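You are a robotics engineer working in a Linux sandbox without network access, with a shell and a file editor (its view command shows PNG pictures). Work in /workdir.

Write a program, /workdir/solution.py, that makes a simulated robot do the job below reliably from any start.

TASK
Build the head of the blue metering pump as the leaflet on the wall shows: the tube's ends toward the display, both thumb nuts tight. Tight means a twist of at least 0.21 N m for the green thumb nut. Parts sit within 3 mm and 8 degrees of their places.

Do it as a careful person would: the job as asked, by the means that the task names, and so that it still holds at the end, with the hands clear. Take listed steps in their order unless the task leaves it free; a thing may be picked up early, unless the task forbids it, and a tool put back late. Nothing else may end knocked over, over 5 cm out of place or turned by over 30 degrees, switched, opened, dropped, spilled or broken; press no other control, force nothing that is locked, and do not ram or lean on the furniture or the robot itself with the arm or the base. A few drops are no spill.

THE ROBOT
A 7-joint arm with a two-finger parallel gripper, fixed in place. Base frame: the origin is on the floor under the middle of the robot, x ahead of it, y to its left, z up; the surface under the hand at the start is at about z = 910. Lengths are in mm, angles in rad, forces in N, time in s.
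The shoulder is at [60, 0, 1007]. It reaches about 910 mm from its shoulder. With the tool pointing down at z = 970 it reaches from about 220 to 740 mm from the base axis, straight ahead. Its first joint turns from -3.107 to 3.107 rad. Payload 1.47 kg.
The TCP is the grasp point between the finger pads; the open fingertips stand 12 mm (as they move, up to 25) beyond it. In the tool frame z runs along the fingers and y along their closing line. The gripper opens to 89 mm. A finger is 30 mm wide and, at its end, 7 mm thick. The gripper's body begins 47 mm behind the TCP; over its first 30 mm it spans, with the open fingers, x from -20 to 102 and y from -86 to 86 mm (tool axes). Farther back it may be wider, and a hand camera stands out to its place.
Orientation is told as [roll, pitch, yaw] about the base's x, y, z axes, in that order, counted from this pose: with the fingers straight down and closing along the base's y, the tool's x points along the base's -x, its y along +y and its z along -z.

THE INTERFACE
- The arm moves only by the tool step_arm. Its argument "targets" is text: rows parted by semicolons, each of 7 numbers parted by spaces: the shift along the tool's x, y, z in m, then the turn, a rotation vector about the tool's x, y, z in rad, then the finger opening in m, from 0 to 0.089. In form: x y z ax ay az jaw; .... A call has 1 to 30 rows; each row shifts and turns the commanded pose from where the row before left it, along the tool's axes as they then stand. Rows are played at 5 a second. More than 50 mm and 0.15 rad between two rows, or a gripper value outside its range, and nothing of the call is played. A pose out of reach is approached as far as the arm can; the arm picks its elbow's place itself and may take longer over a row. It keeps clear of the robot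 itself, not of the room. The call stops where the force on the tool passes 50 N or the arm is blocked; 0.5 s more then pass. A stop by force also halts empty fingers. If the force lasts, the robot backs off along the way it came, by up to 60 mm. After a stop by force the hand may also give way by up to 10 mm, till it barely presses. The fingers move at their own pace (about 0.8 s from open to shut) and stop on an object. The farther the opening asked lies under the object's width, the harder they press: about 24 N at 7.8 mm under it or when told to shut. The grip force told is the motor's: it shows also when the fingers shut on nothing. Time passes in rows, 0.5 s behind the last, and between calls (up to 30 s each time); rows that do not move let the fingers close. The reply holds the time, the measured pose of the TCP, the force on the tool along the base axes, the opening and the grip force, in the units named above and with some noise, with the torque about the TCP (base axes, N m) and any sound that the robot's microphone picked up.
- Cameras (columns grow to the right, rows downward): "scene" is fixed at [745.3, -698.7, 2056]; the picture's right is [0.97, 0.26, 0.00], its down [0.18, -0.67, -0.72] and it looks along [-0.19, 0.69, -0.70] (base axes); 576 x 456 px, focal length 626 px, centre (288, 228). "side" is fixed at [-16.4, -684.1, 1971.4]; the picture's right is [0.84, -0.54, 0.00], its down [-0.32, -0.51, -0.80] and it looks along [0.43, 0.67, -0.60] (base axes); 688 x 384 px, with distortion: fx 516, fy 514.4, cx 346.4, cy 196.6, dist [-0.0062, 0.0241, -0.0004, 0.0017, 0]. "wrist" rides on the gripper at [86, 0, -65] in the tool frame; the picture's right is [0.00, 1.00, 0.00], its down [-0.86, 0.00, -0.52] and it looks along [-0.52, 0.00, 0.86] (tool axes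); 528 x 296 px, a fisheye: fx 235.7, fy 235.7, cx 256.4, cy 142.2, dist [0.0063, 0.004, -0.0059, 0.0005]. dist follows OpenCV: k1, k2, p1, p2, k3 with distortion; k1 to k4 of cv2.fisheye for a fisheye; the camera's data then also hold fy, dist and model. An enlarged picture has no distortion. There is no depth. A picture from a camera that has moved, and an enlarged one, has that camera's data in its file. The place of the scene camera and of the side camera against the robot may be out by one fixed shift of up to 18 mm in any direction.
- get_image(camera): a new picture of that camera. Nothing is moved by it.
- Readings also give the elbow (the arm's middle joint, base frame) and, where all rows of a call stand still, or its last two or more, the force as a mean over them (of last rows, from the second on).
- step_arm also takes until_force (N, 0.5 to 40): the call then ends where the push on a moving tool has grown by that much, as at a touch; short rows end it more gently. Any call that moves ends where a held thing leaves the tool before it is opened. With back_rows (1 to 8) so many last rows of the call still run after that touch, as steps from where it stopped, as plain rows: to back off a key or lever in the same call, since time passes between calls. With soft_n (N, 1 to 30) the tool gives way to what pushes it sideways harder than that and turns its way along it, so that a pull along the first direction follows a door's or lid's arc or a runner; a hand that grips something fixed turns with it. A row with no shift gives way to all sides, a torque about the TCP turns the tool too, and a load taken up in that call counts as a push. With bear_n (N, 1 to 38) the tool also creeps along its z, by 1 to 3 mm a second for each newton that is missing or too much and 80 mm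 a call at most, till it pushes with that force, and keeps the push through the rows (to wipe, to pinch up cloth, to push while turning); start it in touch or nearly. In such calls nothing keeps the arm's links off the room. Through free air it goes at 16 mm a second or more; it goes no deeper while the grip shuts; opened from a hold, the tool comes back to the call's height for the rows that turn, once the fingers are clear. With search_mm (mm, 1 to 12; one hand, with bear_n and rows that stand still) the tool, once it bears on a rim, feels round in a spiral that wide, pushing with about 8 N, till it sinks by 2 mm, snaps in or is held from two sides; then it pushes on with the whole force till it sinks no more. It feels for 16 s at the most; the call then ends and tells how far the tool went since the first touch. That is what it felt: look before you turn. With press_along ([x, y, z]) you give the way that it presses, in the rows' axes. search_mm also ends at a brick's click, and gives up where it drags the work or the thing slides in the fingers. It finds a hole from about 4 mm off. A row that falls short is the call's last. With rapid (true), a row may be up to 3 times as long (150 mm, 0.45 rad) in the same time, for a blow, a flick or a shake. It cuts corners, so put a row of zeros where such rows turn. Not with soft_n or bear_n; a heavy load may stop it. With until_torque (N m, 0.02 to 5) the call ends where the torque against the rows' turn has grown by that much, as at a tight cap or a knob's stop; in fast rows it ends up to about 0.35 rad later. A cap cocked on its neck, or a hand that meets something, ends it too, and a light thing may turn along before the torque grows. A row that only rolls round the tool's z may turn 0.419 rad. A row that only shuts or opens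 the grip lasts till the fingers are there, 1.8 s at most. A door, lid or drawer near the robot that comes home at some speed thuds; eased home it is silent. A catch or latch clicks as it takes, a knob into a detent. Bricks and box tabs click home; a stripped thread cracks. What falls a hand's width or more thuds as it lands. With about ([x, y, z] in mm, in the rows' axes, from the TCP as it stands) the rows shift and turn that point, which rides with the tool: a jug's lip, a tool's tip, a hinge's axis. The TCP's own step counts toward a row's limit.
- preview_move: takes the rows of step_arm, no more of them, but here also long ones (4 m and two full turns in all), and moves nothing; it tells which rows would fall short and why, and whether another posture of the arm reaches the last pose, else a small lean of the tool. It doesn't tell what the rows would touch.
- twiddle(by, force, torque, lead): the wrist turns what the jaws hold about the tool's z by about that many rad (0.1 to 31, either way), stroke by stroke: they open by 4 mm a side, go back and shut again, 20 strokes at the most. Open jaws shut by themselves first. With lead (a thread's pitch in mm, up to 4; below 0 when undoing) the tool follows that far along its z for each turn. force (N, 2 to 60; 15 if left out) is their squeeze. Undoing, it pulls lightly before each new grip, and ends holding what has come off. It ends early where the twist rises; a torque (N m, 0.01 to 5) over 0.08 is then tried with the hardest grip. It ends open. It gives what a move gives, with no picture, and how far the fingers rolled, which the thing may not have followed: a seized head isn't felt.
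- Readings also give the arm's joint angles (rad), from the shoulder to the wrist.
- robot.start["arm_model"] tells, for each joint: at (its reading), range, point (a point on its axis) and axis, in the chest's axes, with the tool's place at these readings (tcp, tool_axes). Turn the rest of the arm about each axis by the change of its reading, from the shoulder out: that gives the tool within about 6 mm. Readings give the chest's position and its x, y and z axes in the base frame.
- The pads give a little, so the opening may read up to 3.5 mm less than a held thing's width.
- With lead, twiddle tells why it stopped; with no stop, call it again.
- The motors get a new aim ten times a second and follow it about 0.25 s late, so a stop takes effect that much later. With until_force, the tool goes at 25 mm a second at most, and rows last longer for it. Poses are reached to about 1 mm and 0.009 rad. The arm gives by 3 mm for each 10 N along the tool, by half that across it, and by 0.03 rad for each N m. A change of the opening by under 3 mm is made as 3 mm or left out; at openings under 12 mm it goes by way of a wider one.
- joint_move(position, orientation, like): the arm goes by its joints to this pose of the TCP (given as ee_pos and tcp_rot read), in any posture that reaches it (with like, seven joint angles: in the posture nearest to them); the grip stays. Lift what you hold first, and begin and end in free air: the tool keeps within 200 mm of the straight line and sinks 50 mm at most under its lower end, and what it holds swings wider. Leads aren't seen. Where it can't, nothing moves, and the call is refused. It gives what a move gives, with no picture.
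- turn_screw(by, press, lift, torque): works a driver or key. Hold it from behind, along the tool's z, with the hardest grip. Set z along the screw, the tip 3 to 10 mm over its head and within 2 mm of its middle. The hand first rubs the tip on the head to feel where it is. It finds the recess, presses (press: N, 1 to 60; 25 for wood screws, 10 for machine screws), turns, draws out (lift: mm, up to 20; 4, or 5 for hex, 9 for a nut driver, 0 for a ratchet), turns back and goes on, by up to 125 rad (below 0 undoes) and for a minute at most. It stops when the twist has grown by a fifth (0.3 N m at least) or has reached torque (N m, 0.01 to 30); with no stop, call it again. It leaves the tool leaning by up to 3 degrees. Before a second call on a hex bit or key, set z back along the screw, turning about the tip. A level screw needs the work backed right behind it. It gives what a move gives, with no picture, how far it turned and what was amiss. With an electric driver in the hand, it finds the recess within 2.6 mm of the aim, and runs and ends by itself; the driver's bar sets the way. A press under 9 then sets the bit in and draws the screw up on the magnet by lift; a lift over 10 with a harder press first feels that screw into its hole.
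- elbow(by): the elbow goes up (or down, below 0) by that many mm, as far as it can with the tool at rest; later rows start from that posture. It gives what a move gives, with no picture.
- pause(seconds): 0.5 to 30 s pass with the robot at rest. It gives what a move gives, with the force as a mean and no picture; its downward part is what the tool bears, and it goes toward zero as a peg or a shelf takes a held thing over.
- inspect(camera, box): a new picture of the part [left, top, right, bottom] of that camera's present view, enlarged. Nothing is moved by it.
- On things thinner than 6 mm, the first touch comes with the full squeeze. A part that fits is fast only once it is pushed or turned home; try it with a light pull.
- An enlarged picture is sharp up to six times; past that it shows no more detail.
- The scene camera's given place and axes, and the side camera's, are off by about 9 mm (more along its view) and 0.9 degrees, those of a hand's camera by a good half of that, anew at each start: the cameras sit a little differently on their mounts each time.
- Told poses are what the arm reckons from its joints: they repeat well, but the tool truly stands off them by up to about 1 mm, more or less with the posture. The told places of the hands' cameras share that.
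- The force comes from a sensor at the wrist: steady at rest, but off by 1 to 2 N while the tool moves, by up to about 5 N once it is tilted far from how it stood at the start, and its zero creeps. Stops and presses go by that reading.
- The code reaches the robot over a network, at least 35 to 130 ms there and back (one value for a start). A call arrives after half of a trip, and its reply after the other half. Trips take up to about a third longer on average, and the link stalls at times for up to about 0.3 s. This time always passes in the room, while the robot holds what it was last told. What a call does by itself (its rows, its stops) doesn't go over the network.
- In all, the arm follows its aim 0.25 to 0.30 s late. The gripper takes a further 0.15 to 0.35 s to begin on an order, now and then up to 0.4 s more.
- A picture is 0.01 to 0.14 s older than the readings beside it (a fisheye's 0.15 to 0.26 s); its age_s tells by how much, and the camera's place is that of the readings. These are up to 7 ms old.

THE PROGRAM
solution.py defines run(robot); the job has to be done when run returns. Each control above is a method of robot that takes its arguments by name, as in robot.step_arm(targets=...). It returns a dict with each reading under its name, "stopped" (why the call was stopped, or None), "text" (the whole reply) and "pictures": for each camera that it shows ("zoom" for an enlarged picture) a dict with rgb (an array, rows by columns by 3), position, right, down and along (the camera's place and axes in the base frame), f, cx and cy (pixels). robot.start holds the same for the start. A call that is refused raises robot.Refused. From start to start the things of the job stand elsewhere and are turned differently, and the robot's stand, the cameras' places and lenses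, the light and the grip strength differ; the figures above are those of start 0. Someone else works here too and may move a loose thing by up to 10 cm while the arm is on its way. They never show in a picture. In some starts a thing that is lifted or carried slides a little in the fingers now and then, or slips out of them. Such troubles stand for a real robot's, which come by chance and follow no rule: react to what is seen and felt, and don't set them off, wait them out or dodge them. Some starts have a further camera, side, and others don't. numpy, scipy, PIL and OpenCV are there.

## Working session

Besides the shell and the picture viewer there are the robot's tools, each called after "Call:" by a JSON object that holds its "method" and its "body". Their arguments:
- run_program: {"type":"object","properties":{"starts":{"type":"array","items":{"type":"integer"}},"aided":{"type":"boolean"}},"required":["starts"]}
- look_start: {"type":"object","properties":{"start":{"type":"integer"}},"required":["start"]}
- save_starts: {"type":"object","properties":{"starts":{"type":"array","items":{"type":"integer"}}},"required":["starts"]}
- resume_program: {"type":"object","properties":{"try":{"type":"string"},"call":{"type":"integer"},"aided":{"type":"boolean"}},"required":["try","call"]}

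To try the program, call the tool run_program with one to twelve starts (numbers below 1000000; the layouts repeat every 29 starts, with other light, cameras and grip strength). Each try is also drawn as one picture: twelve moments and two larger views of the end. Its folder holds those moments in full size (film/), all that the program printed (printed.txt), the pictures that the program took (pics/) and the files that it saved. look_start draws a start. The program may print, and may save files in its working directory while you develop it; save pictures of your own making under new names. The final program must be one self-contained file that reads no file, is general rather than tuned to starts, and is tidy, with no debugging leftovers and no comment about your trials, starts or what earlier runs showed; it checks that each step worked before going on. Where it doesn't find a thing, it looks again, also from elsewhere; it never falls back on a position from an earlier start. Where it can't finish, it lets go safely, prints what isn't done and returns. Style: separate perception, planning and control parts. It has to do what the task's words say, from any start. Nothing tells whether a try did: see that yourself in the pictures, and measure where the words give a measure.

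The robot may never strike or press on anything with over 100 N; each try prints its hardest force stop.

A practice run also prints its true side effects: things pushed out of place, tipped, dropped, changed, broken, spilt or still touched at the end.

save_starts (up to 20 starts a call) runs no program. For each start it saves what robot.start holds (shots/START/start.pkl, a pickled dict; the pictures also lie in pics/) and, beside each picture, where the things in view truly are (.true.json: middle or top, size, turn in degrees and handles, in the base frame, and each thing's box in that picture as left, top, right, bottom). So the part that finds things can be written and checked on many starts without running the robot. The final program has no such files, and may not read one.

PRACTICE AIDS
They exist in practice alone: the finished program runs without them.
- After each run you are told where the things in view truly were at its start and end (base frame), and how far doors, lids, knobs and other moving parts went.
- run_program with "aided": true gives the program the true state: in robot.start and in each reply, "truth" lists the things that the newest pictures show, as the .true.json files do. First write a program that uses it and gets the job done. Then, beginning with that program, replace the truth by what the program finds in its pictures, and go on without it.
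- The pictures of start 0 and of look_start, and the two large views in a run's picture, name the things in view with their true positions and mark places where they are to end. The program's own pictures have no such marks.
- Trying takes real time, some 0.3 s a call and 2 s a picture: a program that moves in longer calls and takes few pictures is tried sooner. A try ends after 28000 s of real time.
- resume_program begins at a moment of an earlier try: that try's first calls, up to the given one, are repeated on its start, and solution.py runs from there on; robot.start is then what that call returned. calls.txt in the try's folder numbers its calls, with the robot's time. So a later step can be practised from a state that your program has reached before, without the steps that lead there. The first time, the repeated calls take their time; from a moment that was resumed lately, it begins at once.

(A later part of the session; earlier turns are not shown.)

Call:
{"method": "run_program", "body": {"starts": [107,108,109,110,111,112,113,114,115,140,144,134]}}

```text
start 107: the program ran to its end; ended at 938 s after 454 calls; force stops 0; side effects: none; picture: runs/059_start107/film.png
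truly, at the start (base frame, mm): yellow pump rotor middle [302.0, 261.0, 924.0], turned 74.0 degrees; pump roller middle [485.0, 35.0, 919.0], turned -72.0 degrees; pump roller middle [404.0, 257.0, 919.0], turned -172.0 degrees; pump roller middle [431.0, 67.0, 919.0], turned -171.0 degrees; pump roller middle [359.0, 139.0, 919.0], turned -20.0 degrees; red tube cassette middle [372.0, 429.0, 925.0], turned -134.0 degrees; clear pump cover middle [624.0, 427.0, 931.0], turned -78.0 degrees; green thumb nut middle [499.0, 95.0, 918.0], turned -129.0 degrees; green thumb nut middle [506.0, 356.0, 918.0], turned 156.0 degrees; metering pump middle [515.0, 220.0, 971.0], turned -90.0 degrees; dirty beaker middle [580.0, -90.0, 946.0], turned -30.0 degrees
truly, at the end (base frame, mm): yellow pump rotor middle [515.0, 219.0, 992.0], turned 90.0 degrees; pump roller middle [515.0, 197.0, 997.0], turned -78.0 degrees; pump roller middle [537.0, 219.0, 997.0], turned 131.0 degrees; pump roller middle [516.0, 241.0, 997.0], turned -165.0 degrees; pump roller middle [493.0, 219.0, 997.0], turned -12.0 degrees; red tube cassette middle [517.0, 219.0, 993.0], turned -90.0 degrees; clear pump cover middle [516.0, 219.0, 1011.0], turned -90.0 degrees; green thumb nut middle [515.0, 167.0, 1022.0], turned -143.0 degrees; green thumb nut middle [515.0, 273.0, 1022.0], turned 149.0 degrees; metering pump middle [515.0, 220.0, 971.0], turned -90.0 degrees; medium measuring cylinder middle [750.0, 180.0, 1010.0], turned -90.0 degrees; cover rest middle [624.0, 427.0, 919.0], turned -78.0 degrees; kitchen scale tare button middle [714.0, 365.0, 929.0], slid to -0.0 (shut 0.0, open 2.0); leaflet middle [945.0, 335.0, 1285.0], turned -90.0 degrees; kitchen scale middle [800.0, 420.0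, 919.0], turned -90.0 degrees; reagent bottle cap middle [900.0, 160.0, 1040.0], turned -98.0 degrees
truly, parts that move: kitchen scale tare button slides from 0 (shut) to 2 (open) mm: -0 at the start, -0 to -0 on the way, -0 at the end
The pump head is built.

start 108: the program ran to its end; ended at 1015 s after 500 calls; force stops 0; side effects: none; picture: runs/059_start108/film.png
truly, at the start (base frame, mm): yellow pump rotor middle [442.0, -42.0, 924.0], turned 171.0 degrees; pump roller middle [286.0, 163.0, 919.0], turned 174.0 degrees; pump roller middle [352.0, -112.0, 919.0], turned 134.0 degrees; pump roller middle [402.0, 52.0, 919.0], turned -91.0 degrees; pump roller middle [340.0, 67.0, 919.0], turned -122.0 degrees; red tube cassette middle [351.0, 342.0, 925.0], turned 151.0 degrees; clear pump cover middle [530.0, 342.0, 931.0], turned -86.0 degrees; green thumb nut middle [341.0, 222.0, 918.0], turned 117.0 degrees; green thumb nut middle [595.0, 34.0, 918.0], turned -99.0 degrees; metering pump middle [465.0, 170.0, 971.0], turned -90.0 degrees; cover rest middle [530.0, 342.0, 919.0], turned -86.0 degrees; medium measuring cylinder middle [700.0, 130.0, 1010.0], turned -90.0 degrees
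truly, at the end (base frame, mm): yellow pump rotor middle [465.0, 169.0, 992.0], turned 180.0 degrees; pump roller middle [443.0, 169.0, 997.0], turned -180.0 degrees; pump roller middle [464.0, 147.0, 997.0], turned 136.0 degrees; pump roller middle [486.0, 169.0, 997.0], turned -91.0 degrees; pump roller middle [465.0, 191.0, 997.0], turned -33.0 degrees; red tube cassette middle [465.0, 170.0, 993.0], turned -90.0 degrees; clear pump cover middle [464.0, 170.0, 1011.0], turned -90.0 degrees; green thumb nut middle [464.0, 117.0, 1022.0], turned 99.0 degrees; green thumb nut middle [465.0, 223.0, 1022.0], turned -120.0 degrees; metering pump middle [465.0, 170.0, 971.0], turned -90.0 degrees; cover rest middle [530.0, 342.0, 919.0], turned -86.0 degrees; medium measuring cylinder middle [700.0, 130.0, 1010.0], turned -90.0 degrees; kitchen scale tare button middle [664.0, 315.0, 929.0], slid to -0.0 (shut 0.0, open 2.0); leaflet middle [895.0, 285.0, 1285.0], turned -90.0 degrees; kitchen scale middle [750.0, 370.0, 919.0], turned -90.0 degrees; reagent bottle cap middle [850.0, 110.0, 1040.0], turned -98.0 degrees
truly, parts that move: kitchen scale tare button slides from 0 (shut) to 2 (open) mm: -0 at the start, -0 to -0 on the way, -0 at the end; top wide drawer slides from 0 (shut) to 420 (open) mm: 0 at the start, 0 to 0 on the way, 0 at the end; middle wide drawer slides from 0 (shut) to 420 (open) mm: 0 at the start, 0 to 0 on the way, 0 at the end
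rotor: it is no longer where it lay | The pump head is built.

start 109: the program ran to its end; ended at 997 s after 500 calls; force stops 0; side effects: none; picture: runs/059_start109/film.png
truly, at the start (base frame, mm): yellow pump rotor middle [266.0, -272.0, 924.0], turned 68.0 degrees; pump roller middle [328.0, -397.0, 919.0], turned 40.0 degrees; pump roller middle [319.0, -483.0, 919.0], turned -27.0 degrees; pump roller middle [459.0, -207.0, 919.0], turned 161.0 degrees; pump roller middle [333.0, -329.0, 919.0], turned -176.0 degrees; red tube cassette middle [526.0, -110.0, 925.0], turned 90.0 degrees; clear pump cover middle [672.0, -263.0, 931.0], turned -166.0 degrees; green thumb nut middle [386.0, -221.0, 918.0], turned -81.0 degrees; green thumb nut middle [472.0, -480.0, 918.0], turned 169.0 degrees; metering pump middle [449.0, -350.0, 971.0], turned -135.0 degrees; dirty beaker middle [276.0, -615.0, 946.0], turned -75.0 degrees; medium measuring cylinder middle [587.0, -544.0, 1010.0], turned -135.0 degrees
truly, at the end (base frame, mm): yellow pump rotor middle [446.0, -350.0, 992.0], turned 42.0 degrees; pump roller middle [462.0, -335.0, 997.0], turned 44.0 degrees; pump roller middle [430.0, -364.0, 997.0], turned -12.0 degrees; pump roller middle [431.0, -333.0, 997.0], turned 141.0 degrees; pump roller middle [461.0, -365.0, 997.0], turned -169.0 degrees; red tube cassette middle [447.0, -350.0, 993.0], turned -137.0 degrees; clear pump cover middle [446.0, -350.0, 1011.0], turned -137.0 degrees; green thumb nut middle [485.0, -314.0, 1022.0], turned -114.0 degrees; green thumb nut middle [407.0, -385.0, 1022.0], turned 165.0 degrees; metering pump middle [446.0, -350.0, 971.0], turned -137.0 degrees; medium measuring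 cylinder middle [587.0, -544.0, 1010.0], turned -135.0 degrees; cover rest middle [672.0, -263.0, 919.0], turned -166.0 degrees; kitchen scale tare button middle [692.0, -388.0, 929.0], slid to -0.0 (shut 0.0, open 2.0); leaflet middle [834.0, -572.0, 1285.0], turned -135.0 degrees; kitchen scale middle [792.0, -410.0, 919.0], turned -135.0 degrees; reagent bottle cap middle [679.0, -665.0, 1040.0], turned -143.0 degrees
truly, parts that move: kitchen scale tare button slides from 0 (shut) to 2 (open) mm: -0 at the start, -0 to -0 on the way, -0 at the end
thumb nut: the hand was stopped on its way | The pump head is built.

start 110: the program ran to its end; ended at 925 s after 460 calls; force stops 0; side effects: none; picture: runs/059_start110/film.png
truly, at the start (base frame, mm): yellow pump rotor middle [18.0, 618.0, 924.0], turned 159.0 degrees; pump roller middle [151.0, 542.0, 919.0], turned -45.0 degrees; pump roller middle [453.0, 321.0, 919.0], turned -78.0 degrees; pump roller middle [108.0, 519.0, 919.0], turned 93.0 degrees; pump roller middle [233.0, 320.0, 919.0], turned -57.0 degrees; red tube cassette middle [144.0, 379.0, 925.0], turned 116.0 degrees; clear pump cover middle [205.0, 730.0, 931.0], turned -18.0 degrees; green thumb nut middle [462.0, 381.0, 918.0], turned -118.0 degrees; green thumb nut middle [328.0, 333.0, 918.0], turned -153.0 degrees; metering pump middle [279.0, 520.0, 971.0], turned -45.0 degrees; dirty beaker middle [544.0, 347.0, 946.0], turned 15.0 degrees
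truly, at the end (base frame, mm): yellow pump rotor middle [279.0, 520.0, 992.0], turned 135.0 degrees; pump roller middle [295.0, 535.0, 997.0], turned -91.0 degrees; pump roller middle [295.0, 504.0, 997.0], turned -117.0 degrees; pump roller middle [264.0, 536.0, 997.0], turned 81.0 degrees; pump roller middle [264.0, 504.0, 997.0], turned -69.0 degrees; red tube cassette middle [280.0, 521.0, 993.0], turned -45.0 degrees; clear pump cover middle [279.0, 521.0, 1011.0], turned -45.0 degrees; green thumb nut middle [242.0, 557.0, 1022.0], turned -150.0 degrees; green thumb nut middle [317.0, 482.0, 1022.0], turned -145.0 degrees; metering pump middle [279.0, 520.0, 971.0], turned -45.0 degrees; medium measuring cylinder middle [474.0, 658.0, 1010.0], turned -45.0 degrees; cover rest middle [205.0, 730.0, 919.0], turned -18.0 degrees; kitchen scale tare button middle [317.0, 763.0, 929.0], slid to -0.0 (shut 0.0, open 2.0); leaflet middle [501.0, 905.0, 1285.0], turned -45.0 degrees; kitchen scale middle [339.0, 863.0, 919.0], turned -45.0 degrees; reagent bottle cap middle [594.0, 750.0, 1040.0], turned -53.0 degrees
truly, parts that move: kitchen scale tare button slides from 0 (shut) to 2 (open) mm: -0 at the start, -0 to -0 on the way, -0 at the end
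The pump head is built.

start 111: the program ran to its end; ended at 983 s after 490 calls; force stops 0; side effects: none; picture: runs/059_start111/film.png
truly, at the start (base frame, mm): yellow pump rotor middle [64.0, 567.0, 924.0], turned -127.0 degrees; pump roller middle [307.0, 516.0, 919.0], turned 91.0 degrees; pump roller middle [266.0, 473.0, 919.0], turned -9.0 degrees; pump roller middle [194.0, 468.0, 919.0], turned -82.0 degrees; pump roller middle [90.0, 624.0, 919.0], turned 155.0 degrees; red tube cassette middle [-15.0, 673.0, 925.0], turned -99.0 degrees; clear pump cover middle [145.0, 788.0, 931.0], turned -55.0 degrees; green thumb nut middle [452.0, 520.0, 918.0], turned 100.0 degrees; green thumb nut middle [127.0, 490.0, 918.0], turned 80.0 degrees
truly, at the end (base frame, mm): yellow pump rotor middle [244.0, 626.0, 992.0], turned -134.0 degrees; pump roller middle [259.0, 641.0, 997.0], turned 72.0 degrees; pump roller middle [229.0, 610.0, 997.0], turned 12.0 degrees; pump roller middle [260.0, 610.0, 997.0], turned -118.0 degrees; pump roller middle [228.0, 641.0, 997.0], turned -165.0 degrees; red tube cassette middle [244.0, 627.0, 993.0], turned -45.0 degrees; clear pump cover middle [243.0, 626.0, 1011.0], turned -45.0 degrees; green thumb nut middle [206.0, 663.0, 1022.0], turned 129.0 degrees; green thumb nut middle [281.0, 588.0, 1022.0], turned 50.0 degrees; metering pump middle [244.0, 626.0, 971.0], turned -45.0 degrees; cover rest middle [145.0, 788.0, 919.0], turned -55.0 degrees; medium measuring cylinder middle [438.0, 764.0, 1010.0], turned -45.0 degrees; kitchen scale tare button middle [282.0, 869.0, 929.0], slid to -0.0 (shut 0.0, open 2.0); leaflet middle [466.0, 1011.0, 1285.0], turned -45.0 degrees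; kitchen scale middle [304.0, 969.0, 919.0], turned -45.0 degrees; reagent bottle cap middle [558.0, 856.0, 1040.0], turned -53.0 degrees
truly, parts that move: kitchen scale tare button slides from 0 (shut) to 2 (open) mm: -0 at the start, -0 to -0 on the way, -0 at the end
roller: it is not between the fingers | The pump head is built.

start 112: the program ran to its end; ended at 1010 s after 490 calls; force stops 0; side effects: none; picture: runs/059_start112/film.png
truly, at the start (base frame, mm): yellow pump rotor middle [406.0, 198.0, 924.0], turned -122.0 degrees; pump roller middle [284.0, 167.0, 919.0], turned -7.0 degrees; pump roller middle [278.0, 72.0, 919.0], turned 109.0 degrees; pump roller middle [292.0, 32.0, 919.0], turned 32.0 degrees; pump roller middle [386.0, -75.0, 919.0], turned -104.0 degrees; red tube cassette middle [298.0, 310.0, 925.0], turned -4.0 degrees; clear pump cover middle [571.0, 257.0, 931.0], turned -75.0 degrees; green thumb nut middle [635.0, 151.0, 918.0], turned 161.0 degrees; green thumb nut middle [492.0, -137.0, 918.0], turned 144.0 degrees; metering pump middle [465.0, 70.0, 971.0], turned -90.0 degrees; dirty beaker middle [530.0, -240.0, 946.0], turned -30.0 degrees; medium measuring cylinder middle [700.0, 30.0, 1010.0], turned -90.0 degrees
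truly, at the end (base frame, mm): yellow pump rotor middle [466.0, 70.0, 992.0], turned 180.0 degrees; pump roller middle [443.0, 70.0, 997.0], turned -2.0 degrees; pump roller middle [466.0, 92.0, 997.0], turned 51.0 degrees; pump roller middle [466.0, 48.0, 997.0], turned 56.0 degrees; pump roller middle [488.0, 70.0, 997.0], turned -104.0 degrees; red tube cassette middle [467.0, 69.0, 993.0], turned -90.0 degrees; clear pump cover middle [466.0, 69.0, 1011.0], turned -90.0 degrees; green thumb nut middle [466.0, 17.0, 1022.0], turned 150.0 degrees; green thumb nut middle [466.0, 123.0, 1022.0], turned 139.0 degrees; metering pump middle [466.0, 70.0, 971.0], turned -90.0 degrees; medium measuring cylinder middle [700.0, 30.0, 1010.0], turned -90.0 degrees; cover rest middle [571.0, 257.0, 919.0], turned -75.0 degrees; kitchen scale tare button middle [664.0, 215.0, 929.0], slid to -0.0 (shut 0.0, open 2.0); leaflet middle [895.0, 185.0, 1285.0], turned -90.0 degrees; kitchen scale middle [750.0, 270.0, 919.0], turned -90.0 degrees; reagent bottle cap middle [850.0, 10.0, 1040.0], turned -98.0 degrees
truly, parts that move: kitchen scale tare button slides from 0 (shut) to 2 (open) mm: -0 at the start, -0 to -0 on the way, -0 at the end; top wide drawer slides from 0 (shut) to 420 (open) mm: 0 at the start, 0 to 0 on the way, 0 at the end; middle wide drawer slides from 0 (shut) to 420 (open) mm: 0 at the start, 0 to 0 on the way, 0 at the end
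roller: it is no longer where it lay | The pump head is built.

start 113: the program ran to its end; ended at 1052 s after 538 calls; force stops 0; side effects: none; picture: runs/059_start113/film.png
truly, at the start (base frame, mm): yellow pump rotor middle [177.0, 440.0, 924.0], turned 69.0 degrees; pump roller middle [528.0, 294.0, 919.0], turned 59.0 degrees; pump roller middle [456.0, 368.0, 919.0], turned 105.0 degrees; pump roller middle [255.0, 558.0, 919.0], turned -6.0 degrees; pump roller middle [260.0, 378.0, 919.0], turned -46.0 degrees; red tube cassette middle [368.0, 204.0, 925.0], turned -16.0 degrees; clear pump cover middle [317.0, 640.0, 931.0], turned -51.0 degrees; green thumb nut middle [456.0, 294.0, 918.0], turned 31.0 degrees; green thumb nut middle [569.0, 474.0, 918.0], turned 106.0 degrees; metering pump middle [350.0, 449.0, 971.0], turned -45.0 degrees
truly, at the end (base frame, mm): yellow pump rotor middle [350.0, 450.0, 992.0], turned 45.0 degrees; pump roller middle [366.0, 434.0, 997.0], turned 44.0 degrees; pump roller middle [334.0, 465.0, 997.0], turned 121.0 degrees; pump roller middle [335.0, 434.0, 997.0], turned -23.0 degrees; pump roller middle [365.0, 465.0, 997.0], turned -34.0 degrees; red tube cassette middle [350.0, 450.0, 993.0], turned -44.0 degrees; clear pump cover middle [350.0, 450.0, 1011.0], turned -44.0 degrees; green thumb nut middle [388.0, 413.0, 1022.0], turned 14.0 degrees; green thumb nut middle [312.0, 487.0, 1022.0], turned 72.0 degrees; metering pump middle [350.0, 450.0, 971.0], turned -44.0 degrees; cover rest middle [317.0, 640.0, 919.0], turned -51.0 degrees; medium measuring cylinder middle [544.0, 587.0, 1010.0], turned -45.0 degrees; kitchen scale tare button middle [388.0, 692.0, 929.0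], slid to -0.0 (shut 0.0, open 2.0); leaflet middle [572.0, 834.0, 1285.0], turned -45.0 degrees; kitchen scale middle [410.0, 792.0, 919.0], turned -45.0 degrees; reagent bottle cap middle [664.0, 679.0, 1040.0], turned -53.0 degrees
truly, parts that move: kitchen scale tare button slides from 0 (shut) to 2 (open) mm: -0 at the start, -0 to -0 on the way, -0 at the end
thumb nut: it is not seen in the fingers | thumb nut: the hand was stopped in its turn | The pump head is built.

start 114: the program ran to its end; ended at 1095 s after 551 calls; force stops 0; side effects: none; picture: runs/059_start114/film.png
truly, at the start (base frame, mm): yellow pump rotor middle [310.0, 358.0, 924.0], turned -124.0 degrees; pump roller middle [356.0, 407.0, 919.0], turned -53.0 degrees; pump roller middle [156.0, 435.0, 919.0], turned 11.0 degrees; pump roller middle [190.0, 373.0, 919.0], turned -138.0 degrees; pump roller middle [182.0, 306.0, 919.0], turned 85.0 degrees; red tube cassette middle [43.0, 612.0, 925.0], turned -122.0 degrees; clear pump cover middle [233.0, 723.0, 931.0], turned -28.0 degrees; green thumb nut middle [482.0, 521.0, 918.0], turned -124.0 degrees; green thumb nut middle [249.0, 299.0, 918.0], turned 94.0 degrees
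truly, at the end (base frame, mm): yellow pump rotor middle [279.0, 520.0, 992.0], turned -44.0 degrees; pump roller middle [294.0, 536.0, 997.0], turned -41.0 degrees; pump roller middle [264.0, 536.0, 997.0], turned 32.0 degrees; pump roller middle [264.0, 504.0, 997.0], turned -118.0 degrees; pump roller middle [295.0, 505.0, 997.0], turned 98.0 degrees; red tube cassette middle [280.0, 520.0, 993.0], turned -44.0 degrees; clear pump cover middle [279.0, 520.0, 1011.0], turned -45.0 degrees; green thumb nut middle [317.0, 482.0, 1022.0], turned -121.0 degrees; green thumb nut middle [242.0, 557.0, 1022.0], turned -155.0 degrees; metering pump middle [279.0, 520.0, 971.0], turned -45.0 degrees; medium measuring cylinder middle [474.0, 658.0, 1010.0], turned -45.0 degrees; cover rest middle [233.0, 723.0, 919.0], turned -28.0 degrees; kitchen scale tare button middle [317.0, 763.0, 929.0], slid to -0.0 (shut 0.0, open 2.0); leaflet middle [502.0, 905.0, 1285.0], turned -45.0 degrees; kitchen scale middle [339.0, 863.0, 919.0], turned -45.0 degrees; reagent bottle cap middle [594.0, 750.0, 1040.0], turned -53.0 degrees
truly, parts that move: kitchen scale tare button slides from 0 (shut) to 2 (open) mm: -0 at the start, -0 to -0 on the way, -0 at the end; top wide drawer slides from 0 (shut) to 420 (open) mm: 0 at the start, 0 to 0 on the way, 0 at the end; middle wide drawer slides from 0 (shut) to 420 (open) mm: 0 at the start, 0 to 0 on the way, 0 at the end
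thumb nut: it slipped out of the fingers | thumb nut: it lay badly, so it was first laid anew | The pump head is built.

start 115: the program ran to its end; ended at 1130 s after 584 calls; force stops 0; side effects: none; picture: runs/059_start115/film.png
truly, at the start (base frame, mm): yellow pump rotor middle [138.0, 500.0, 924.0], turned -41.0 degrees; pump roller middle [531.0, 373.0, 919.0], turned -165.0 degrees; pump roller middle [396.0, 409.0, 919.0], turned -129.0 degrees; pump roller middle [436.0, 391.0, 919.0], turned 145.0 degrees; pump roller middle [422.0, 478.0, 919.0], turned -52.0 degrees; red tube cassette middle [173.0, 674.0, 925.0], turned 161.0 degrees; clear pump cover middle [314.0, 781.0, 931.0], turned -45.0 degrees; green thumb nut middle [319.0, 465.0, 918.0], turned -13.0 degrees; green thumb nut middle [335.0, 300.0, 918.0], turned 147.0 degrees; metering pump middle [350.0, 591.0, 971.0], turned -45.0 degrees
truly, at the end (base frame, mm): yellow pump rotor middle [350.0, 590.0, 992.0], turned -44.0 degrees; pump roller middle [365.0, 575.0, 997.0], turned -179.0 degrees; pump roller middle [334.0, 606.0, 997.0], turned -133.0 degrees; pump roller middle [334.0, 575.0, 997.0], turned 165.0 degrees; pump roller middle [365.0, 606.0, 997.0], turned -23.0 degrees; red tube cassette middle [350.0, 592.0, 993.0], turned -45.0 degrees; clear pump cover middle [350.0, 590.0, 1011.0], turned -46.0 degrees; green thumb nut middle [387.0, 553.0, 1022.0], turned -12.0 degrees; green thumb nut middle [312.0, 628.0, 1022.0], turned 153.0 degrees; metering pump middle [350.0, 591.0, 971.0], turned -45.0 degrees; cover rest middle [315.0, 781.0, 919.0], turned -45.0 degrees; medium measuring cylinder middle [544.0, 729.0, 1010.0], turned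 -45.0 degrees; kitchen scale tare button middle [388.0, 834.0, 929.0], slid to -0.0 (shut 0.0, open 2.0); leaflet middle [572.0, 976.0, 1285.0], turned -45.0 degrees; kitchen scale middle [410.0, 934.0, 919.0], turned -45.0 degrees; reagent bottle cap middle [664.0, 821.0, 1040.0], turned -53.0 degrees
truly, parts that move: kitchen scale tare button slides from 0 (shut) to 2 (open) mm: -0 at the start, -0 to -0 on the way, -0 at the end; top wide drawer slides from 0 (shut) to 420 (open) mm: 0 at the start, 0 to 0 on the way, 0 at the end; middle wide drawer slides from 0 (shut) to 420 (open) mm: 0 at the start, 0 to 0 on the way, 0 at the end
roller: it is no longer where it lay | cassette: it lay badly, so it was first laid anew | cover: it lay badly, so it was first laid anew | The pump head is built.

start 140: the program ran to its end; ended at 887 s after 447 calls; force stops 0; side effects: none; picture: runs/059_start140/film.png
truly, at the start (base frame, mm): yellow pump rotor middle [64.0, 567.0, 924.0], turned -127.0 degrees; pump roller middle [307.0, 516.0, 919.0], turned 91.0 degrees; pump roller middle [266.0, 473.0, 919.0], turned -9.0 degrees; pump roller middle [194.0, 468.0, 919.0], turned -82.0 degrees; pump roller middle [90.0, 624.0, 919.0], turned 155.0 degrees; red tube cassette middle [-15.0, 673.0, 925.0], turned -99.0 degrees; clear pump cover middle [145.0, 788.0, 931.0], turned -55.0 degrees; green thumb nut middle [452.0, 520.0, 918.0], turned 100.0 degrees; green thumb nut middle [127.0, 490.0, 918.0], turned 80.0 degrees; metering pump middle [244.0, 626.0, 971.0], turned -45.0 degrees
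truly, at the end (base frame, mm): yellow pump rotor middle [244.0, 626.0, 992.0], turned -135.0 degrees; pump roller middle [259.0, 641.0, 997.0], turned 81.0 degrees; pump roller middle [229.0, 610.0, 997.0], turned 10.0 degrees; pump roller middle [260.0, 610.0, 997.0], turned -61.0 degrees; pump roller middle [228.0, 641.0, 997.0], turned -165.0 degrees; red tube cassette middle [244.0, 627.0, 993.0], turned -45.0 degrees; clear pump cover middle [244.0, 627.0, 1011.0], turned -45.0 degrees; green thumb nut middle [206.0, 663.0, 1022.0], turned 171.0 degrees; green thumb nut middle [281.0, 588.0, 1022.0], turned 57.0 degrees; metering pump middle [244.0, 626.0, 971.0], turned -45.0 degrees; cover rest middle [145.0, 788.0, 919.0], turned -55.0 degrees; medium measuring cylinder middle [438.0, 764.0, 1010.0], turned -45.0 degrees; kitchen scale tare button middle [282.0, 869.0, 929.0], slid to -0.0 (shut 0.0, open 2.0); leaflet middle [466.0, 1011.0, 1285.0], turned -45.0 degrees; kitchen scale middle [304.0, 969.0, 919.0], turned -45.0 degrees; reagent bottle cap middle [558.0, 856.0, 1040.0], turned -53.0 degrees
truly, parts that move: kitchen scale tare button slides from 0 (shut) to 2 (open) mm: -0 at the start, -0 to -0 on the way, -0 at the end
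The pump head is built.

start 144: the program ran to its end; ended at 1151 s after 606 calls; force stops 0; side effects: none; picture: runs/059_start144/film.png
truly, at the start (base frame, mm): yellow pump rotor middle [138.0, 500.0, 924.0], turned -41.0 degrees; pump roller middle [531.0, 373.0, 919.0], turned -165.0 degrees; pump roller middle [396.0, 409.0, 919.0], turned -129.0 degrees; pump roller middle [436.0, 391.0, 919.0], turned 145.0 degrees; pump roller middle [422.0, 478.0, 919.0], turned -52.0 degrees; red tube cassette middle [173.0, 674.0, 925.0], turned 161.0 degrees; clear pump cover middle [314.0, 781.0, 931.0], turned -45.0 degrees; green thumb nut middle [319.0, 465.0, 918.0], turned -13.0 degrees; green thumb nut middle [335.0, 300.0, 918.0], turned 147.0 degrees; metering pump middle [350.0, 591.0, 971.0], turned -45.0 degrees
truly, at the end (base frame, mm): yellow pump rotor middle [350.0, 592.0, 992.0], turned -46.0 degrees; pump roller middle [365.0, 576.0, 997.0], turned 150.0 degrees; pump roller middle [335.0, 608.0, 997.0], turned -143.0 degrees; pump roller middle [335.0, 577.0, 997.0], turned 162.0 degrees; pump roller middle [366.0, 607.0, 997.0], turned -34.0 degrees; red tube cassette middle [351.0, 592.0, 993.0], turned -46.0 degrees; clear pump cover middle [351.0, 592.0, 1011.0], turned -46.0 degrees; green thumb nut middle [387.0, 554.0, 1022.0], turned -18.0 degrees; green thumb nut middle [313.0, 630.0, 1022.0], turned 142.0 degrees; metering pump middle [350.0, 592.0, 971.0], turned -46.0 degrees; cover rest middle [314.0, 781.0, 919.0], turned -45.0 degrees; medium measuring cylinder middle [544.0, 729.0, 1010.0], turned -45.0 degrees; kitchen scale tare button middle [388.0, 834.0, 929.0], slid to -0.0 (shut 0.0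, open 2.0); leaflet middle [572.0, 976.0, 1285.0], turned -45.0 degrees; kitchen scale middle [410.0, 934.0, 919.0], turned -45.0 degrees; reagent bottle cap middle [664.0, 821.0, 1040.0], turned -53.0 degrees
truly, parts that move: kitchen scale tare button slides from 0 (shut) to 2 (open) mm: -0 at the start, -0 to -0 on the way, -0 at the end; top wide drawer slides from 0 (shut) to 420 (open) mm: 0 at the start, 0 to 0 on the way, 0 at the end; middle wide drawer slides from 0 (shut) to 420 (open) mm: 0 at the start, 0 to 0 on the way, 0 at the end
cassette: it lay badly, so it was first laid anew | cover: it lay badly, so it was first laid anew | thumb nut: the hand was stopped on its way | The pump head is built.

start 134: the program ran to its end; ended at 913 s after 452 calls; force stops 0; side effects: none; picture: runs/059_start134/film.png
truly, at the start (base frame, mm): yellow pump rotor middle [193.0, 439.0, 924.0], turned -65.0 degrees; pump roller middle [258.0, 520.0, 919.0], turned -135.0 degrees; pump roller middle [326.0, 408.0, 919.0], turned -24.0 degrees; pump roller middle [343.0, 462.0, 919.0], turned -58.0 degrees; pump roller middle [621.0, 279.0, 919.0], turned -118.0 degrees; red tube cassette middle [176.0, 629.0, 925.0], turned 179.0 degrees; clear pump cover middle [351.0, 705.0, 931.0], turned -55.0 degrees; green thumb nut middle [460.0, 300.0, 918.0], turned -56.0 degrees; green thumb nut middle [520.0, 445.0, 918.0], turned 81.0 degrees; dirty beaker middle [686.0, 347.0, 946.0], turned 15.0 degrees
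truly, at the end (base frame, mm): yellow pump rotor middle [420.0, 520.0, 992.0], turned -46.0 degrees; pump roller middle [405.0, 505.0, 997.0], turned -150.0 degrees; pump roller middle [405.0, 535.0, 997.0], turned -16.0 degrees; pump roller middle [436.0, 535.0, 997.0], turned -13.0 degrees; pump roller middle [436.0, 504.0, 997.0], turned -132.0 degrees; red tube cassette middle [420.0, 521.0, 993.0], turned -45.0 degrees; clear pump cover middle [421.0, 520.0, 1011.0], turned -45.0 degrees; green thumb nut middle [383.0, 557.0, 1022.0], turned -59.0 degrees; green thumb nut middle [458.0, 482.0, 1022.0], turned 61.0 degrees; metering pump middle [420.0, 520.0, 971.0], turned -45.0 degrees; cover rest middle [351.0, 705.0, 919.0], turned -55.0 degrees; medium measuring cylinder middle [615.0, 658.0, 1010.0], turned -45.0 degrees; kitchen scale tare button middle [459.0, 763.0, 929.0], slid to -0.0 (shut 0.0, open 2.0); leaflet middle [643.0, 905.0, 1285.0], turned -45.0 degrees; kitchen scale middle [480.0, 863.0, 919.0], turned -45.0 degrees; reagent bottle cap middle [735.0, 750.0, 1040.0], turned -53.0 degrees
truly, parts that move: kitchen scale tare button slides from 0 (shut) to 2 (open) mm: -0 at the start, -0 to -0 on the way, -0 at the end
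The pump head is built.
```

```bash
cd /workdir/runs; for s in 109 144; do echo == $s; grep -n -B14 -A14 "stopped on its way" 059_start$s/log.txt | cut -c1-230; done
```

```text
== 109
58-  #152 find_in_hand: cover change=[-0.28 -0.39 -2.44] [ 0.03 -1.02 -0.  ] agree=0.94
59-  #159 refine: cover off=[-0.02 -0.21 -0.62] agree=0.76
60-#159 t=266.5 install thumb nut at [447.6 -351.7 1072.1 y45 l-8]
61-  #159 plan_transfer: hand=[472.9 -481.1 938.3 y120 l0] roll=-0.00 wind=-0.19 slack=56 room=9.9 seat=[412.1 -388.0 1042.7 y135 l-0]
62-  #162 identify: thumb nut off=[0.12 0.52] at [ 473.01 -480.63  917.12] tilt=0 agree=0.90
63-  #165 refine: thumb nut off=[-0.02  0.19  0.05] agree=0.89
64-#166 t=280.3 insert thumb nut at [473.5 -480.5 938.1 y120 l-0]
65-  #168 fit: plate change=[ 0.11  0.43 -0.05] 0.16 n=69 agree=1.00
66-  #169 find_in_hand: thumb nut change=[ 1.16 -0.17  0.18] [-0.  -0.3 -0. ] agree=0.84
67-  #173 t=293.9 step until_force=5 STOP=stopped in row 10: the force on the tool changed by as much as was ask  [412.6, -388.6, 1056.8] w=27.2 F=[-0.3, 1.2, -0.6]
68-  #174 t=311.9 step bear_n=6 search_mm=3 STOP=None  [410.0, -387.0, 1046.4] w=26.8 F=[0.1, -1.0, 5.2]
69-  #175 t=313.3 step soft_n=1.5 STOP=None  [410.0, -387.0, 1046.3] w=26.8 F=[0.1, -1.1, 5.3]
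70-  #179 refine: thumb nut off=[-1.42 -0.31  0.13] agree=0.84
71-#179 t=317.1 tighten thumb nut at [410.7 -386.1 1074.4 y135 l1]
72:thumb nut: the hand was stopped on its way
73-#198 t=361.8 let_go  at [416.3 -383.1 1047.8 y173 l-0]
74-#199 t=363.8 survey  at [415.5 -383.9 1210.0 y173 l-0]
75-  #234 calibrate: mount=[ 0.68  1.6   2.54  0.35 -0.73  0.37]
76-  #234 map_bench: pump [446.1 -349.7 977.6 y-47 l-0] thu[386.2 -221.3 917.6 y-0 l-0]
77-#234 t=399.0 install thumb nut at [427.3 -332.7 1123.7 y-113 l0]
78-  ALREADY SEATED thumb nut 3.0
79-#234 t=399.0 tighten thumb nut at [427.3 -332.7 1123.7 y-113 l0]
80-  #335 t=652.8 step until_torque=0.3 STOP=stopped in row 12: the torque grew by the amount asked  [407.1, -384.9, 1048.6] w=27.2 F=[0.7, 1.0, -0.1]
81-  twists n=29 lean=-0.0 0.04/4 0.05/6 0.05/9 0.04/10 0.04/1 0.03/1 0.01/4 -0.01/2 0.01/1 0.03/1 0.04/4 0.03/1 0.01/3 0.02/1 -0.01/1 0.04/1 0.05/0 0.00/3 -0.01/1 -0.01/3 0.00/1 -0.01/1 -0.01/1 -0.04/1 -0.03/0 0.04/1 0.03/3 -0.03
82-  #339 t=660.7 step until_torque=0.3 STOP=stopped in row 5: the torque grew by the amount asked  [407.2, -385.6, 1047.9] w=26.8 F=[1.4, 0.6, -0.3]
83-  twists n=1 lean=-0.0 0.30/2 at 0.37
84-  #343 t=667.0 step until_torque=0.3 STOP=stopped in row 6: the torque grew by the amount asked  [407.6, -386.0, 1048.1] w=27.2 F=[0.4, 0.2, 0.0]
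85-  twists n=1 lean=-0.0 0.30/0 at 0.41
86-  #347 t=673.5 step until_torque=0.3 STOP=stopped in row 6: the torque grew by the amount asked  [407.1, -385.7, 1048.1] w=27.2 F=[0.6, 0.6, 0.2]
== 144
100-  twists n=1 lean=-0.0 0.30/0 at 0.22
101-  #390 t=712.2 step until_torque=0.3 STOP=stopped in row 3: the torque grew by the amount asked  [387.5, 552.3, 1048.1] w=27.4 F=[0.0, -0.1, 0.1]
102-  twists n=1 lean=-0.0 0.30/0 at 0.23
103-  #393 refine: thumb nut off=[ 0.07  0.52 -0.13] agree=0.67
104-#393 t=714.5 install thumb nut at [386.8 551.3 1077.6 y-94 l1]
105-  #393 plan_transfer: hand=[333.0 297.4 939.0 y-135 l9] roll=0.00 wind=-0.04 slack=307 room=15.0 seat=[310.9 624.0 1043.2 y-120 l9]
106-  #396 identify: thumb nut off=[-0.22 -0.63] at [335.46 299.41 917.07] tilt=0 agree=0.89
107-  #399 refine: thumb nut off=[0.06 0.36 0.05] agree=0.84
108-#400 t=728.3 insert thumb nut at [332.8 296.6 939.7 y-135 l9]
109-  #402 fit: plate change=[ 0.43  0.18 -0.09] 0.07 n=66 agree=1.00
110-  #403 find_in_hand: thumb nut change=[ 0.21  0.26 -0.03] [ 0.01 -0.09  0.  ] agree=0.82
111-  #407 t=742.1 step until_force=5 STOP=stopped in row 12: the force on the tool changed by as much as was ask  [310.7, 624.5, 1049.6] w=27.4 F=[-0.4, 0.0, 0.3]
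112-  #410 refine: thumb nut off=[ 0.31  0.4  -0.15] agree=0.93
113-#410 t=744.6 tighten thumb nut at [311.0 624.9 1079.7 y-120 l8]
114:thumb nut: the hand was stopped on its way
115-#529 t=1023.9 let_go  at [320.5 620.8 1047.6 y-72 l11]
116-#530 t=1025.9 survey  at [313.8 606.5 1209.7 y-75 l21]
117-  #565 calibrate: mount=[ 0.41  0.85  2.31 -0.31  0.01 -0.  ]
118-  #565 map_bench: pump [350.8 591.4 976.6 y44 l-0] 
119-#565 t=1059.6 install thumb nut at [326.9 541.8 1122.9 y-7 l0]
120-  ALREADY SEATED thumb nut 0.0
121-#565 t=1059.6 tighten thumb nut at [326.9 541.8 1122.9 y-7 l0]
122-  #590 t=1129.5 step until_torque=0.3 STOP=stopped in row 11: the torque grew by the amount asked  [309.1, 626.5, 1046.2] w=27.4 F=[-1.4, 0.4, 0.2]
123-  twists n=35 lean=0.2 0.03/3 0.03/3 0.03/4 0.02/3 0.02/5 0.01/4 0.03/4 0.00/5 -0.01/8 -0.01/5 -0.03/6 -0.01/8 0.00/4 -0.03/5 0.00/6 -0.03/7 0.02/7 0.00/7 0.01/7 -0.03/7 0.01/7 -0.02/6 0.00/7 0.03/5 0.04/6 0.01/7 -0.01/8 -0.01
124-  #594 t=1136.4 step until_torque=0.3 STOP=stopped in row 3: the torque grew by the amount asked  [314.4, 624.6, 1046.2] w=26.6 F=[-0.3, -0.1, 0.2]
125-  twists n=1 lean=0.2 0.30/0 at 0.18
126-  #598 t=1141.5 step until_torque=0.3 STOP=stopped in row 3: the torque grew by the amount asked  [314.1, 624.3, 1046.8] w=27.4 F=[-0.2, -0.1, -0.1]
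127-  twists n=1 lean=0.2 0.30/0 at 0.22
128-  #602 t=1146.7 step until_torque=0.3 STOP=stopped in row 3: the torque grew by the amount asked  [314.0, 624.4, 1046.5] w=27.4 F=[-0.8, -0.6, 0.1]
```

```bash
cd /workdir/runs; echo == 113; grep -n -B8 -A50 "not seen in the fingers" 059_start113/log.txt | cut -c1-250; echo == 111;  grep -n -B8 -A8 "not between" 059_start111/log.txt | cut -c1-230
```

```text
== 113
63-  #161 refine: cover off=[ 0.05  0.19 -0.47] agree=0.78
64-#161 t=279.4 install thumb nut at [355.2 444.3 1068.1 y-45 l17]
65-  #161 plan_transfer: hand=[455.5 294.7 938.8 y-150 l0] roll=-0.00 wind=-0.12 slack=188 room=15.0 seat=[387.5 411.4 1042.7 y-135 l0]
66-  #164 identify: thumb nut off=[ 0.73 -0.29] at [456.24 294.46 917.64] tilt=0 agree=0.95
67-  #167 refine: thumb nut off=[0.16 0.1  0.04] agree=0.90
68-#168 t=293.9 insert thumb nut at [456.2 294.1 938.6 y-150 l-0]
69-  #170 fit: plate change=[-0.39  0.18 -0.2 ] -0.04 n=68 agree=1.00
70-  #171 find_in_hand: thumb nut change=[0.95 0.03 0.04] [ 0.   -0.02 -0.  ] agree=0.14
71:thumb nut: it is not seen in the fingers
72-#171 t=299.9 let_go  at [387.5 411.3 1074.2 y-135 l0]
73-#171 t=299.9 set_down  at [387.5 411.3 1074.2 y-135 l0]
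74-#175 t=311.1 survey  at [456.1 294.1 1210.6 y-150 l-0]
75-  #210 calibrate: mount=[ 5.22  3.43 -2.82 -0.12 -0.27 -0.25]
76-  #210 map_bench: pump [350.0 449.0 977.9 y45 l-0] thu[453.4 293.7 917.9 y-0 l0]; thu[569.4 473.4 917.9 y-0 l0]
77-#210 t=347.2 install thumb nut at [336.1 427.8 1122.5 y-14 l0]
78-  #210 plan_transfer: hand=[453.4 293.7 939.1 y-90 l0] roll=-0.00 wind=0.93 slack=190 room=15.0 seat=[387.4 411.4 1043.1 y-105 l0]
79-  #213 identify: thumb nut off=[ 0.49 -0.94] at [453.93 292.75 917.95] tilt=0 agree=0.89
80-  #216 refine: thumb nut off=[-0.23 -0.2   0.02] agree=0.89
81-#217 t=375.8 insert thumb nut at [454.1 292.0 938.7 y-90 l0]
82-  #219 fit: plate change=[-0.03 -0.13  0.07] 0.13 n=51 agree=1.00
83-  #220 find_in_hand: thumb nut change=[-0.11 -0.31 -0.05] [ 0.   -0.03  0.  ] agree=0.90
84-  #227 refine: thumb nut off=[ 0.05  0.24 -0.07] agree=0.99
85-#227 t=392.1 tighten thumb nut at [388.2 411.0 1078.5 y-105 l0]
86-  #340 t=657.2 step until_torque=0.3 STOP=stopped in row 7: the torque grew by the amount asked  [387.4, 411.0, 1048.9] w=27.2 F=[0.2, 0.0, -0.3]
87-  twists n=28 lean=-0.0 0.02/4 0.05/3 0.00/4 0.01/4 0.03/4 0.02/5 -0.01/3 -0.01/1 0.04/4 0.02/3 0.00/4 0.02/3 0.02/4 0.00/4 0.02/3 0.03/3 0.02/4 -0.03/2 0.01/1 -0.02/3 0.00/4 0.02/3 -0.03/4 0.03/3 0.03/3 0.02/4 0.24/3 0.30/0 at 0.67
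88-  #344 t=663.3 step until_torque=0.3 STOP=stopped in row 3: the torque grew by the amount asked  [387.5, 411.5, 1049.0] w=27.2 F=[-0.2, -0.1, 0.1]
89-  twists n=1 lean=-0.0 0.30/0 at 0.11
90-  #348 t=668.4 step until_torque=0.3 STOP=stopped in row 3: the torque grew by the amount asked  [387.6, 411.7, 1049.1] w=27.2 F=[0.3, 0.1, 0.1]
91-  twists n=1 lean=-0.0 0.30/0 at 0.15
92-  #352 t=673.6 step until_torque=0.3 STOP=stopped in row 3: the torque grew by the amount asked  [387.7, 411.7, 1049.0] w=27.2 F=[-0.1, -0.1, 0.6]
93-  twists n=1 lean=-0.0 0.30/1 at 0.15
94-  #355 refine: thumb nut off=[ 0.01 -0.01 -0.04] agree=0.80
95-#355 t=676.0 install thumb nut at [387.4 411.9 1079.0 y-96 l0]
96-  #355 plan_transfer: hand=[566.7 470.8 939.9 y-135 l9] roll=-0.00 wind=0.04 slack=39 room=15.0 seat=[310.6 483.0 1044.0 y-120 l9]
97-  #358 identify: thumb nut off=[-0.23 -0.28] at [569.16 473.15 917.89] tilt=0 agree=0.88
98-  #361 refine: thumb nut off=[-0.03 -0.25 -0.08] agree=0.80
99-#362 t=690.5 insert thumb nut at [566.4 470.3 940.0 y-135 l9]
100-  #364 fit: plate change=[ 0.07 -0.01 -0.13] -0.14 n=69 agree=1.00
101-  #365 find_in_hand: thumb nut change=[ 0.12 -0.41 -0.09] [-0.   -0.05  0.01] agree=0.76
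102-  #372 refine: thumb nut off=[-0.04  0.1  -0.08] agree=0.89
103-#372 t=707.9 tighten thumb nut at [311.5 483.5 1079.9 y-120 l9]
104-  #481 t=968.2 step until_torque=0.3 STOP=stopped in row 12: the held thing left the tool  [313.5, 487.0, 1055.0] w=18.0 F=[0.0, 0.4, -0.5]
105-  twists 0.01/0 -0.01/0 0.03/1 -0.03/3 -0.01/1 0.02/1 0.02/5 -0.02/1 0.02/3 0.01/1 0.00/4 0.01/3 -0.02/1 -0.01/1 -0.02/2 0.03/5 -0.03/3 0.04/1 0.02/4 0.02/4 0.03/1 -0.01/2 -0.02/1 0.00/1 -0.03/0 -0.03/1
106-thumb nut: the hand was stopped in its turn
107-#481 t=968.2 let_go  at [313.5 487.0 1055.0 y-158 l0]
108-#482 t=970.3 survey  at [311.9 481.7 1210.1 y-158 l1]
109-  #517 calibrate: mount=[ 5.03  2.24 -2.54 -0.3  -0.25 -0.27]
110-  #517 map_bench: pump [349.9 449.6 977.7 y46 l-0] 
111-#517 t=1006.3 install thumb nut at [337.0 427.5 1123.1 y-14 l0]
112-  ALREADY SEATED thumb nut 0.0
113-#517 t=1006.3 tighten thumb nut at [337.0 427.5 1123.1 y-14 l0]
114-  #522 t=1030.3 step until_torque=0.3 STOP=stopped in row 3: the torque grew by the amount asked  [312.3, 486.7, 1048.1] w=28.1 F=[-0.4, 0.1, -0.4]
115-  twists n=1 lean=-0.0 0.30/1 at 0.06
116-  #526 t=1035.7 step until_torque=0.3 STOP=stopped in row 4: the torque grew by the amount asked  [312.4, 486.9, 1048.3] w=27.2 F=[0.6, 0.4, -0.6]
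117-  twists n=1 lean=-0.0 0.30/1 at 0.30
118-  #530 t=1041.7 step until_torque=0.3 STOP=stopped in row 3: the torque grew by the amount asked  [312.2, 486.3, 1048.2] w=27.2 F=[0.6, 0.3, -0.1]
119-  twists n=1 lean=-0.0 0.30/1 at 0.29
120-  #534 t=1047.7 step until_torque=0.3 STOP=stopped in row 4: the torque grew by the amount asked  [312.2, 486.7, 1048.9] w=27.2 F=[-0.3, 0.8, 0.1]
121-  twists n=1 lean=-0.0 0.30/1 at 0.30
== 111
32-#95 t=155.1 insert roller at [267.1 469.3 944.1 y-75 l9]
33-  #97 fit: plate change=[-0.37  0.27 -0.05] 0.01 n=98 agree=1.00
34-  #98 find_in_hand: roller change=[-0.22 -0.28 -0.  ] [-0.01 -0.14 -0.  ] agree=0.72
35-  #105 refine: roller off=[-0.08 -0.34  0.05] agree=0.96
36-#105 t=170.5 install roller at [230.2 606.5 1084.4 y-60 l9]
37-  #105 plan_transfer: hand=[195.0 464.5 944.2 y-60 l9] roll=-0.00 wind=0.81 slack=221 room=15.0 seat=[261.9 608.0 1022.5 y-45 l9]
38-  #108 identify: roller off=[0.38 0.17] at [193.44 467.9  919.19] tilt=0 agree=0.97
39-  #111 refine: roller off=[-1.08 -0.21 -0.02] agree=0.23
40:roller: it is not between the fingers
41-#111 t=181.4 let_go  at [195.0 465.1 944.3 y-60 l9]
42-#112 t=184.1 survey  at [196.1 465.0 1210.4 y-60 l9]
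43-  #147 calibrate: mount=[ 2.43  1.47 -9.24  0.04  0.35 -0.18]
44-  #147 map_bench: pump [243.4 625.8 978.1 y45 l-0] cov[144.5 787.8 931.3 y-55 l0]; cas[-15.8 673.6 925.1 y-99 l-0]; thu[127.0 490.4 918.0 y0 l0]; thu[451.1 520.0 918.0 y0 l-0]; rol[195.3 537.4 919.1 y-0 l-0]
45-#147 t=221.7 install roller at [228.8 577.5 1124.4 y3 l0]
46-  #147 plan_transfer: hand=[191.5 530.9 944.3 y-120 l17] roll=0.00 wind=-0.28 slack=210 room=11.0 seat=[264.3 605.0 1022.3 y-45 l17]
47-  #150 identify: roller off=[0.26 0.26] at [195.52 537.63 919.13] tilt=0 agree=0.91
48-  #153 refine: roller off=[0.17 0.09 0.07] agree=0.83
```

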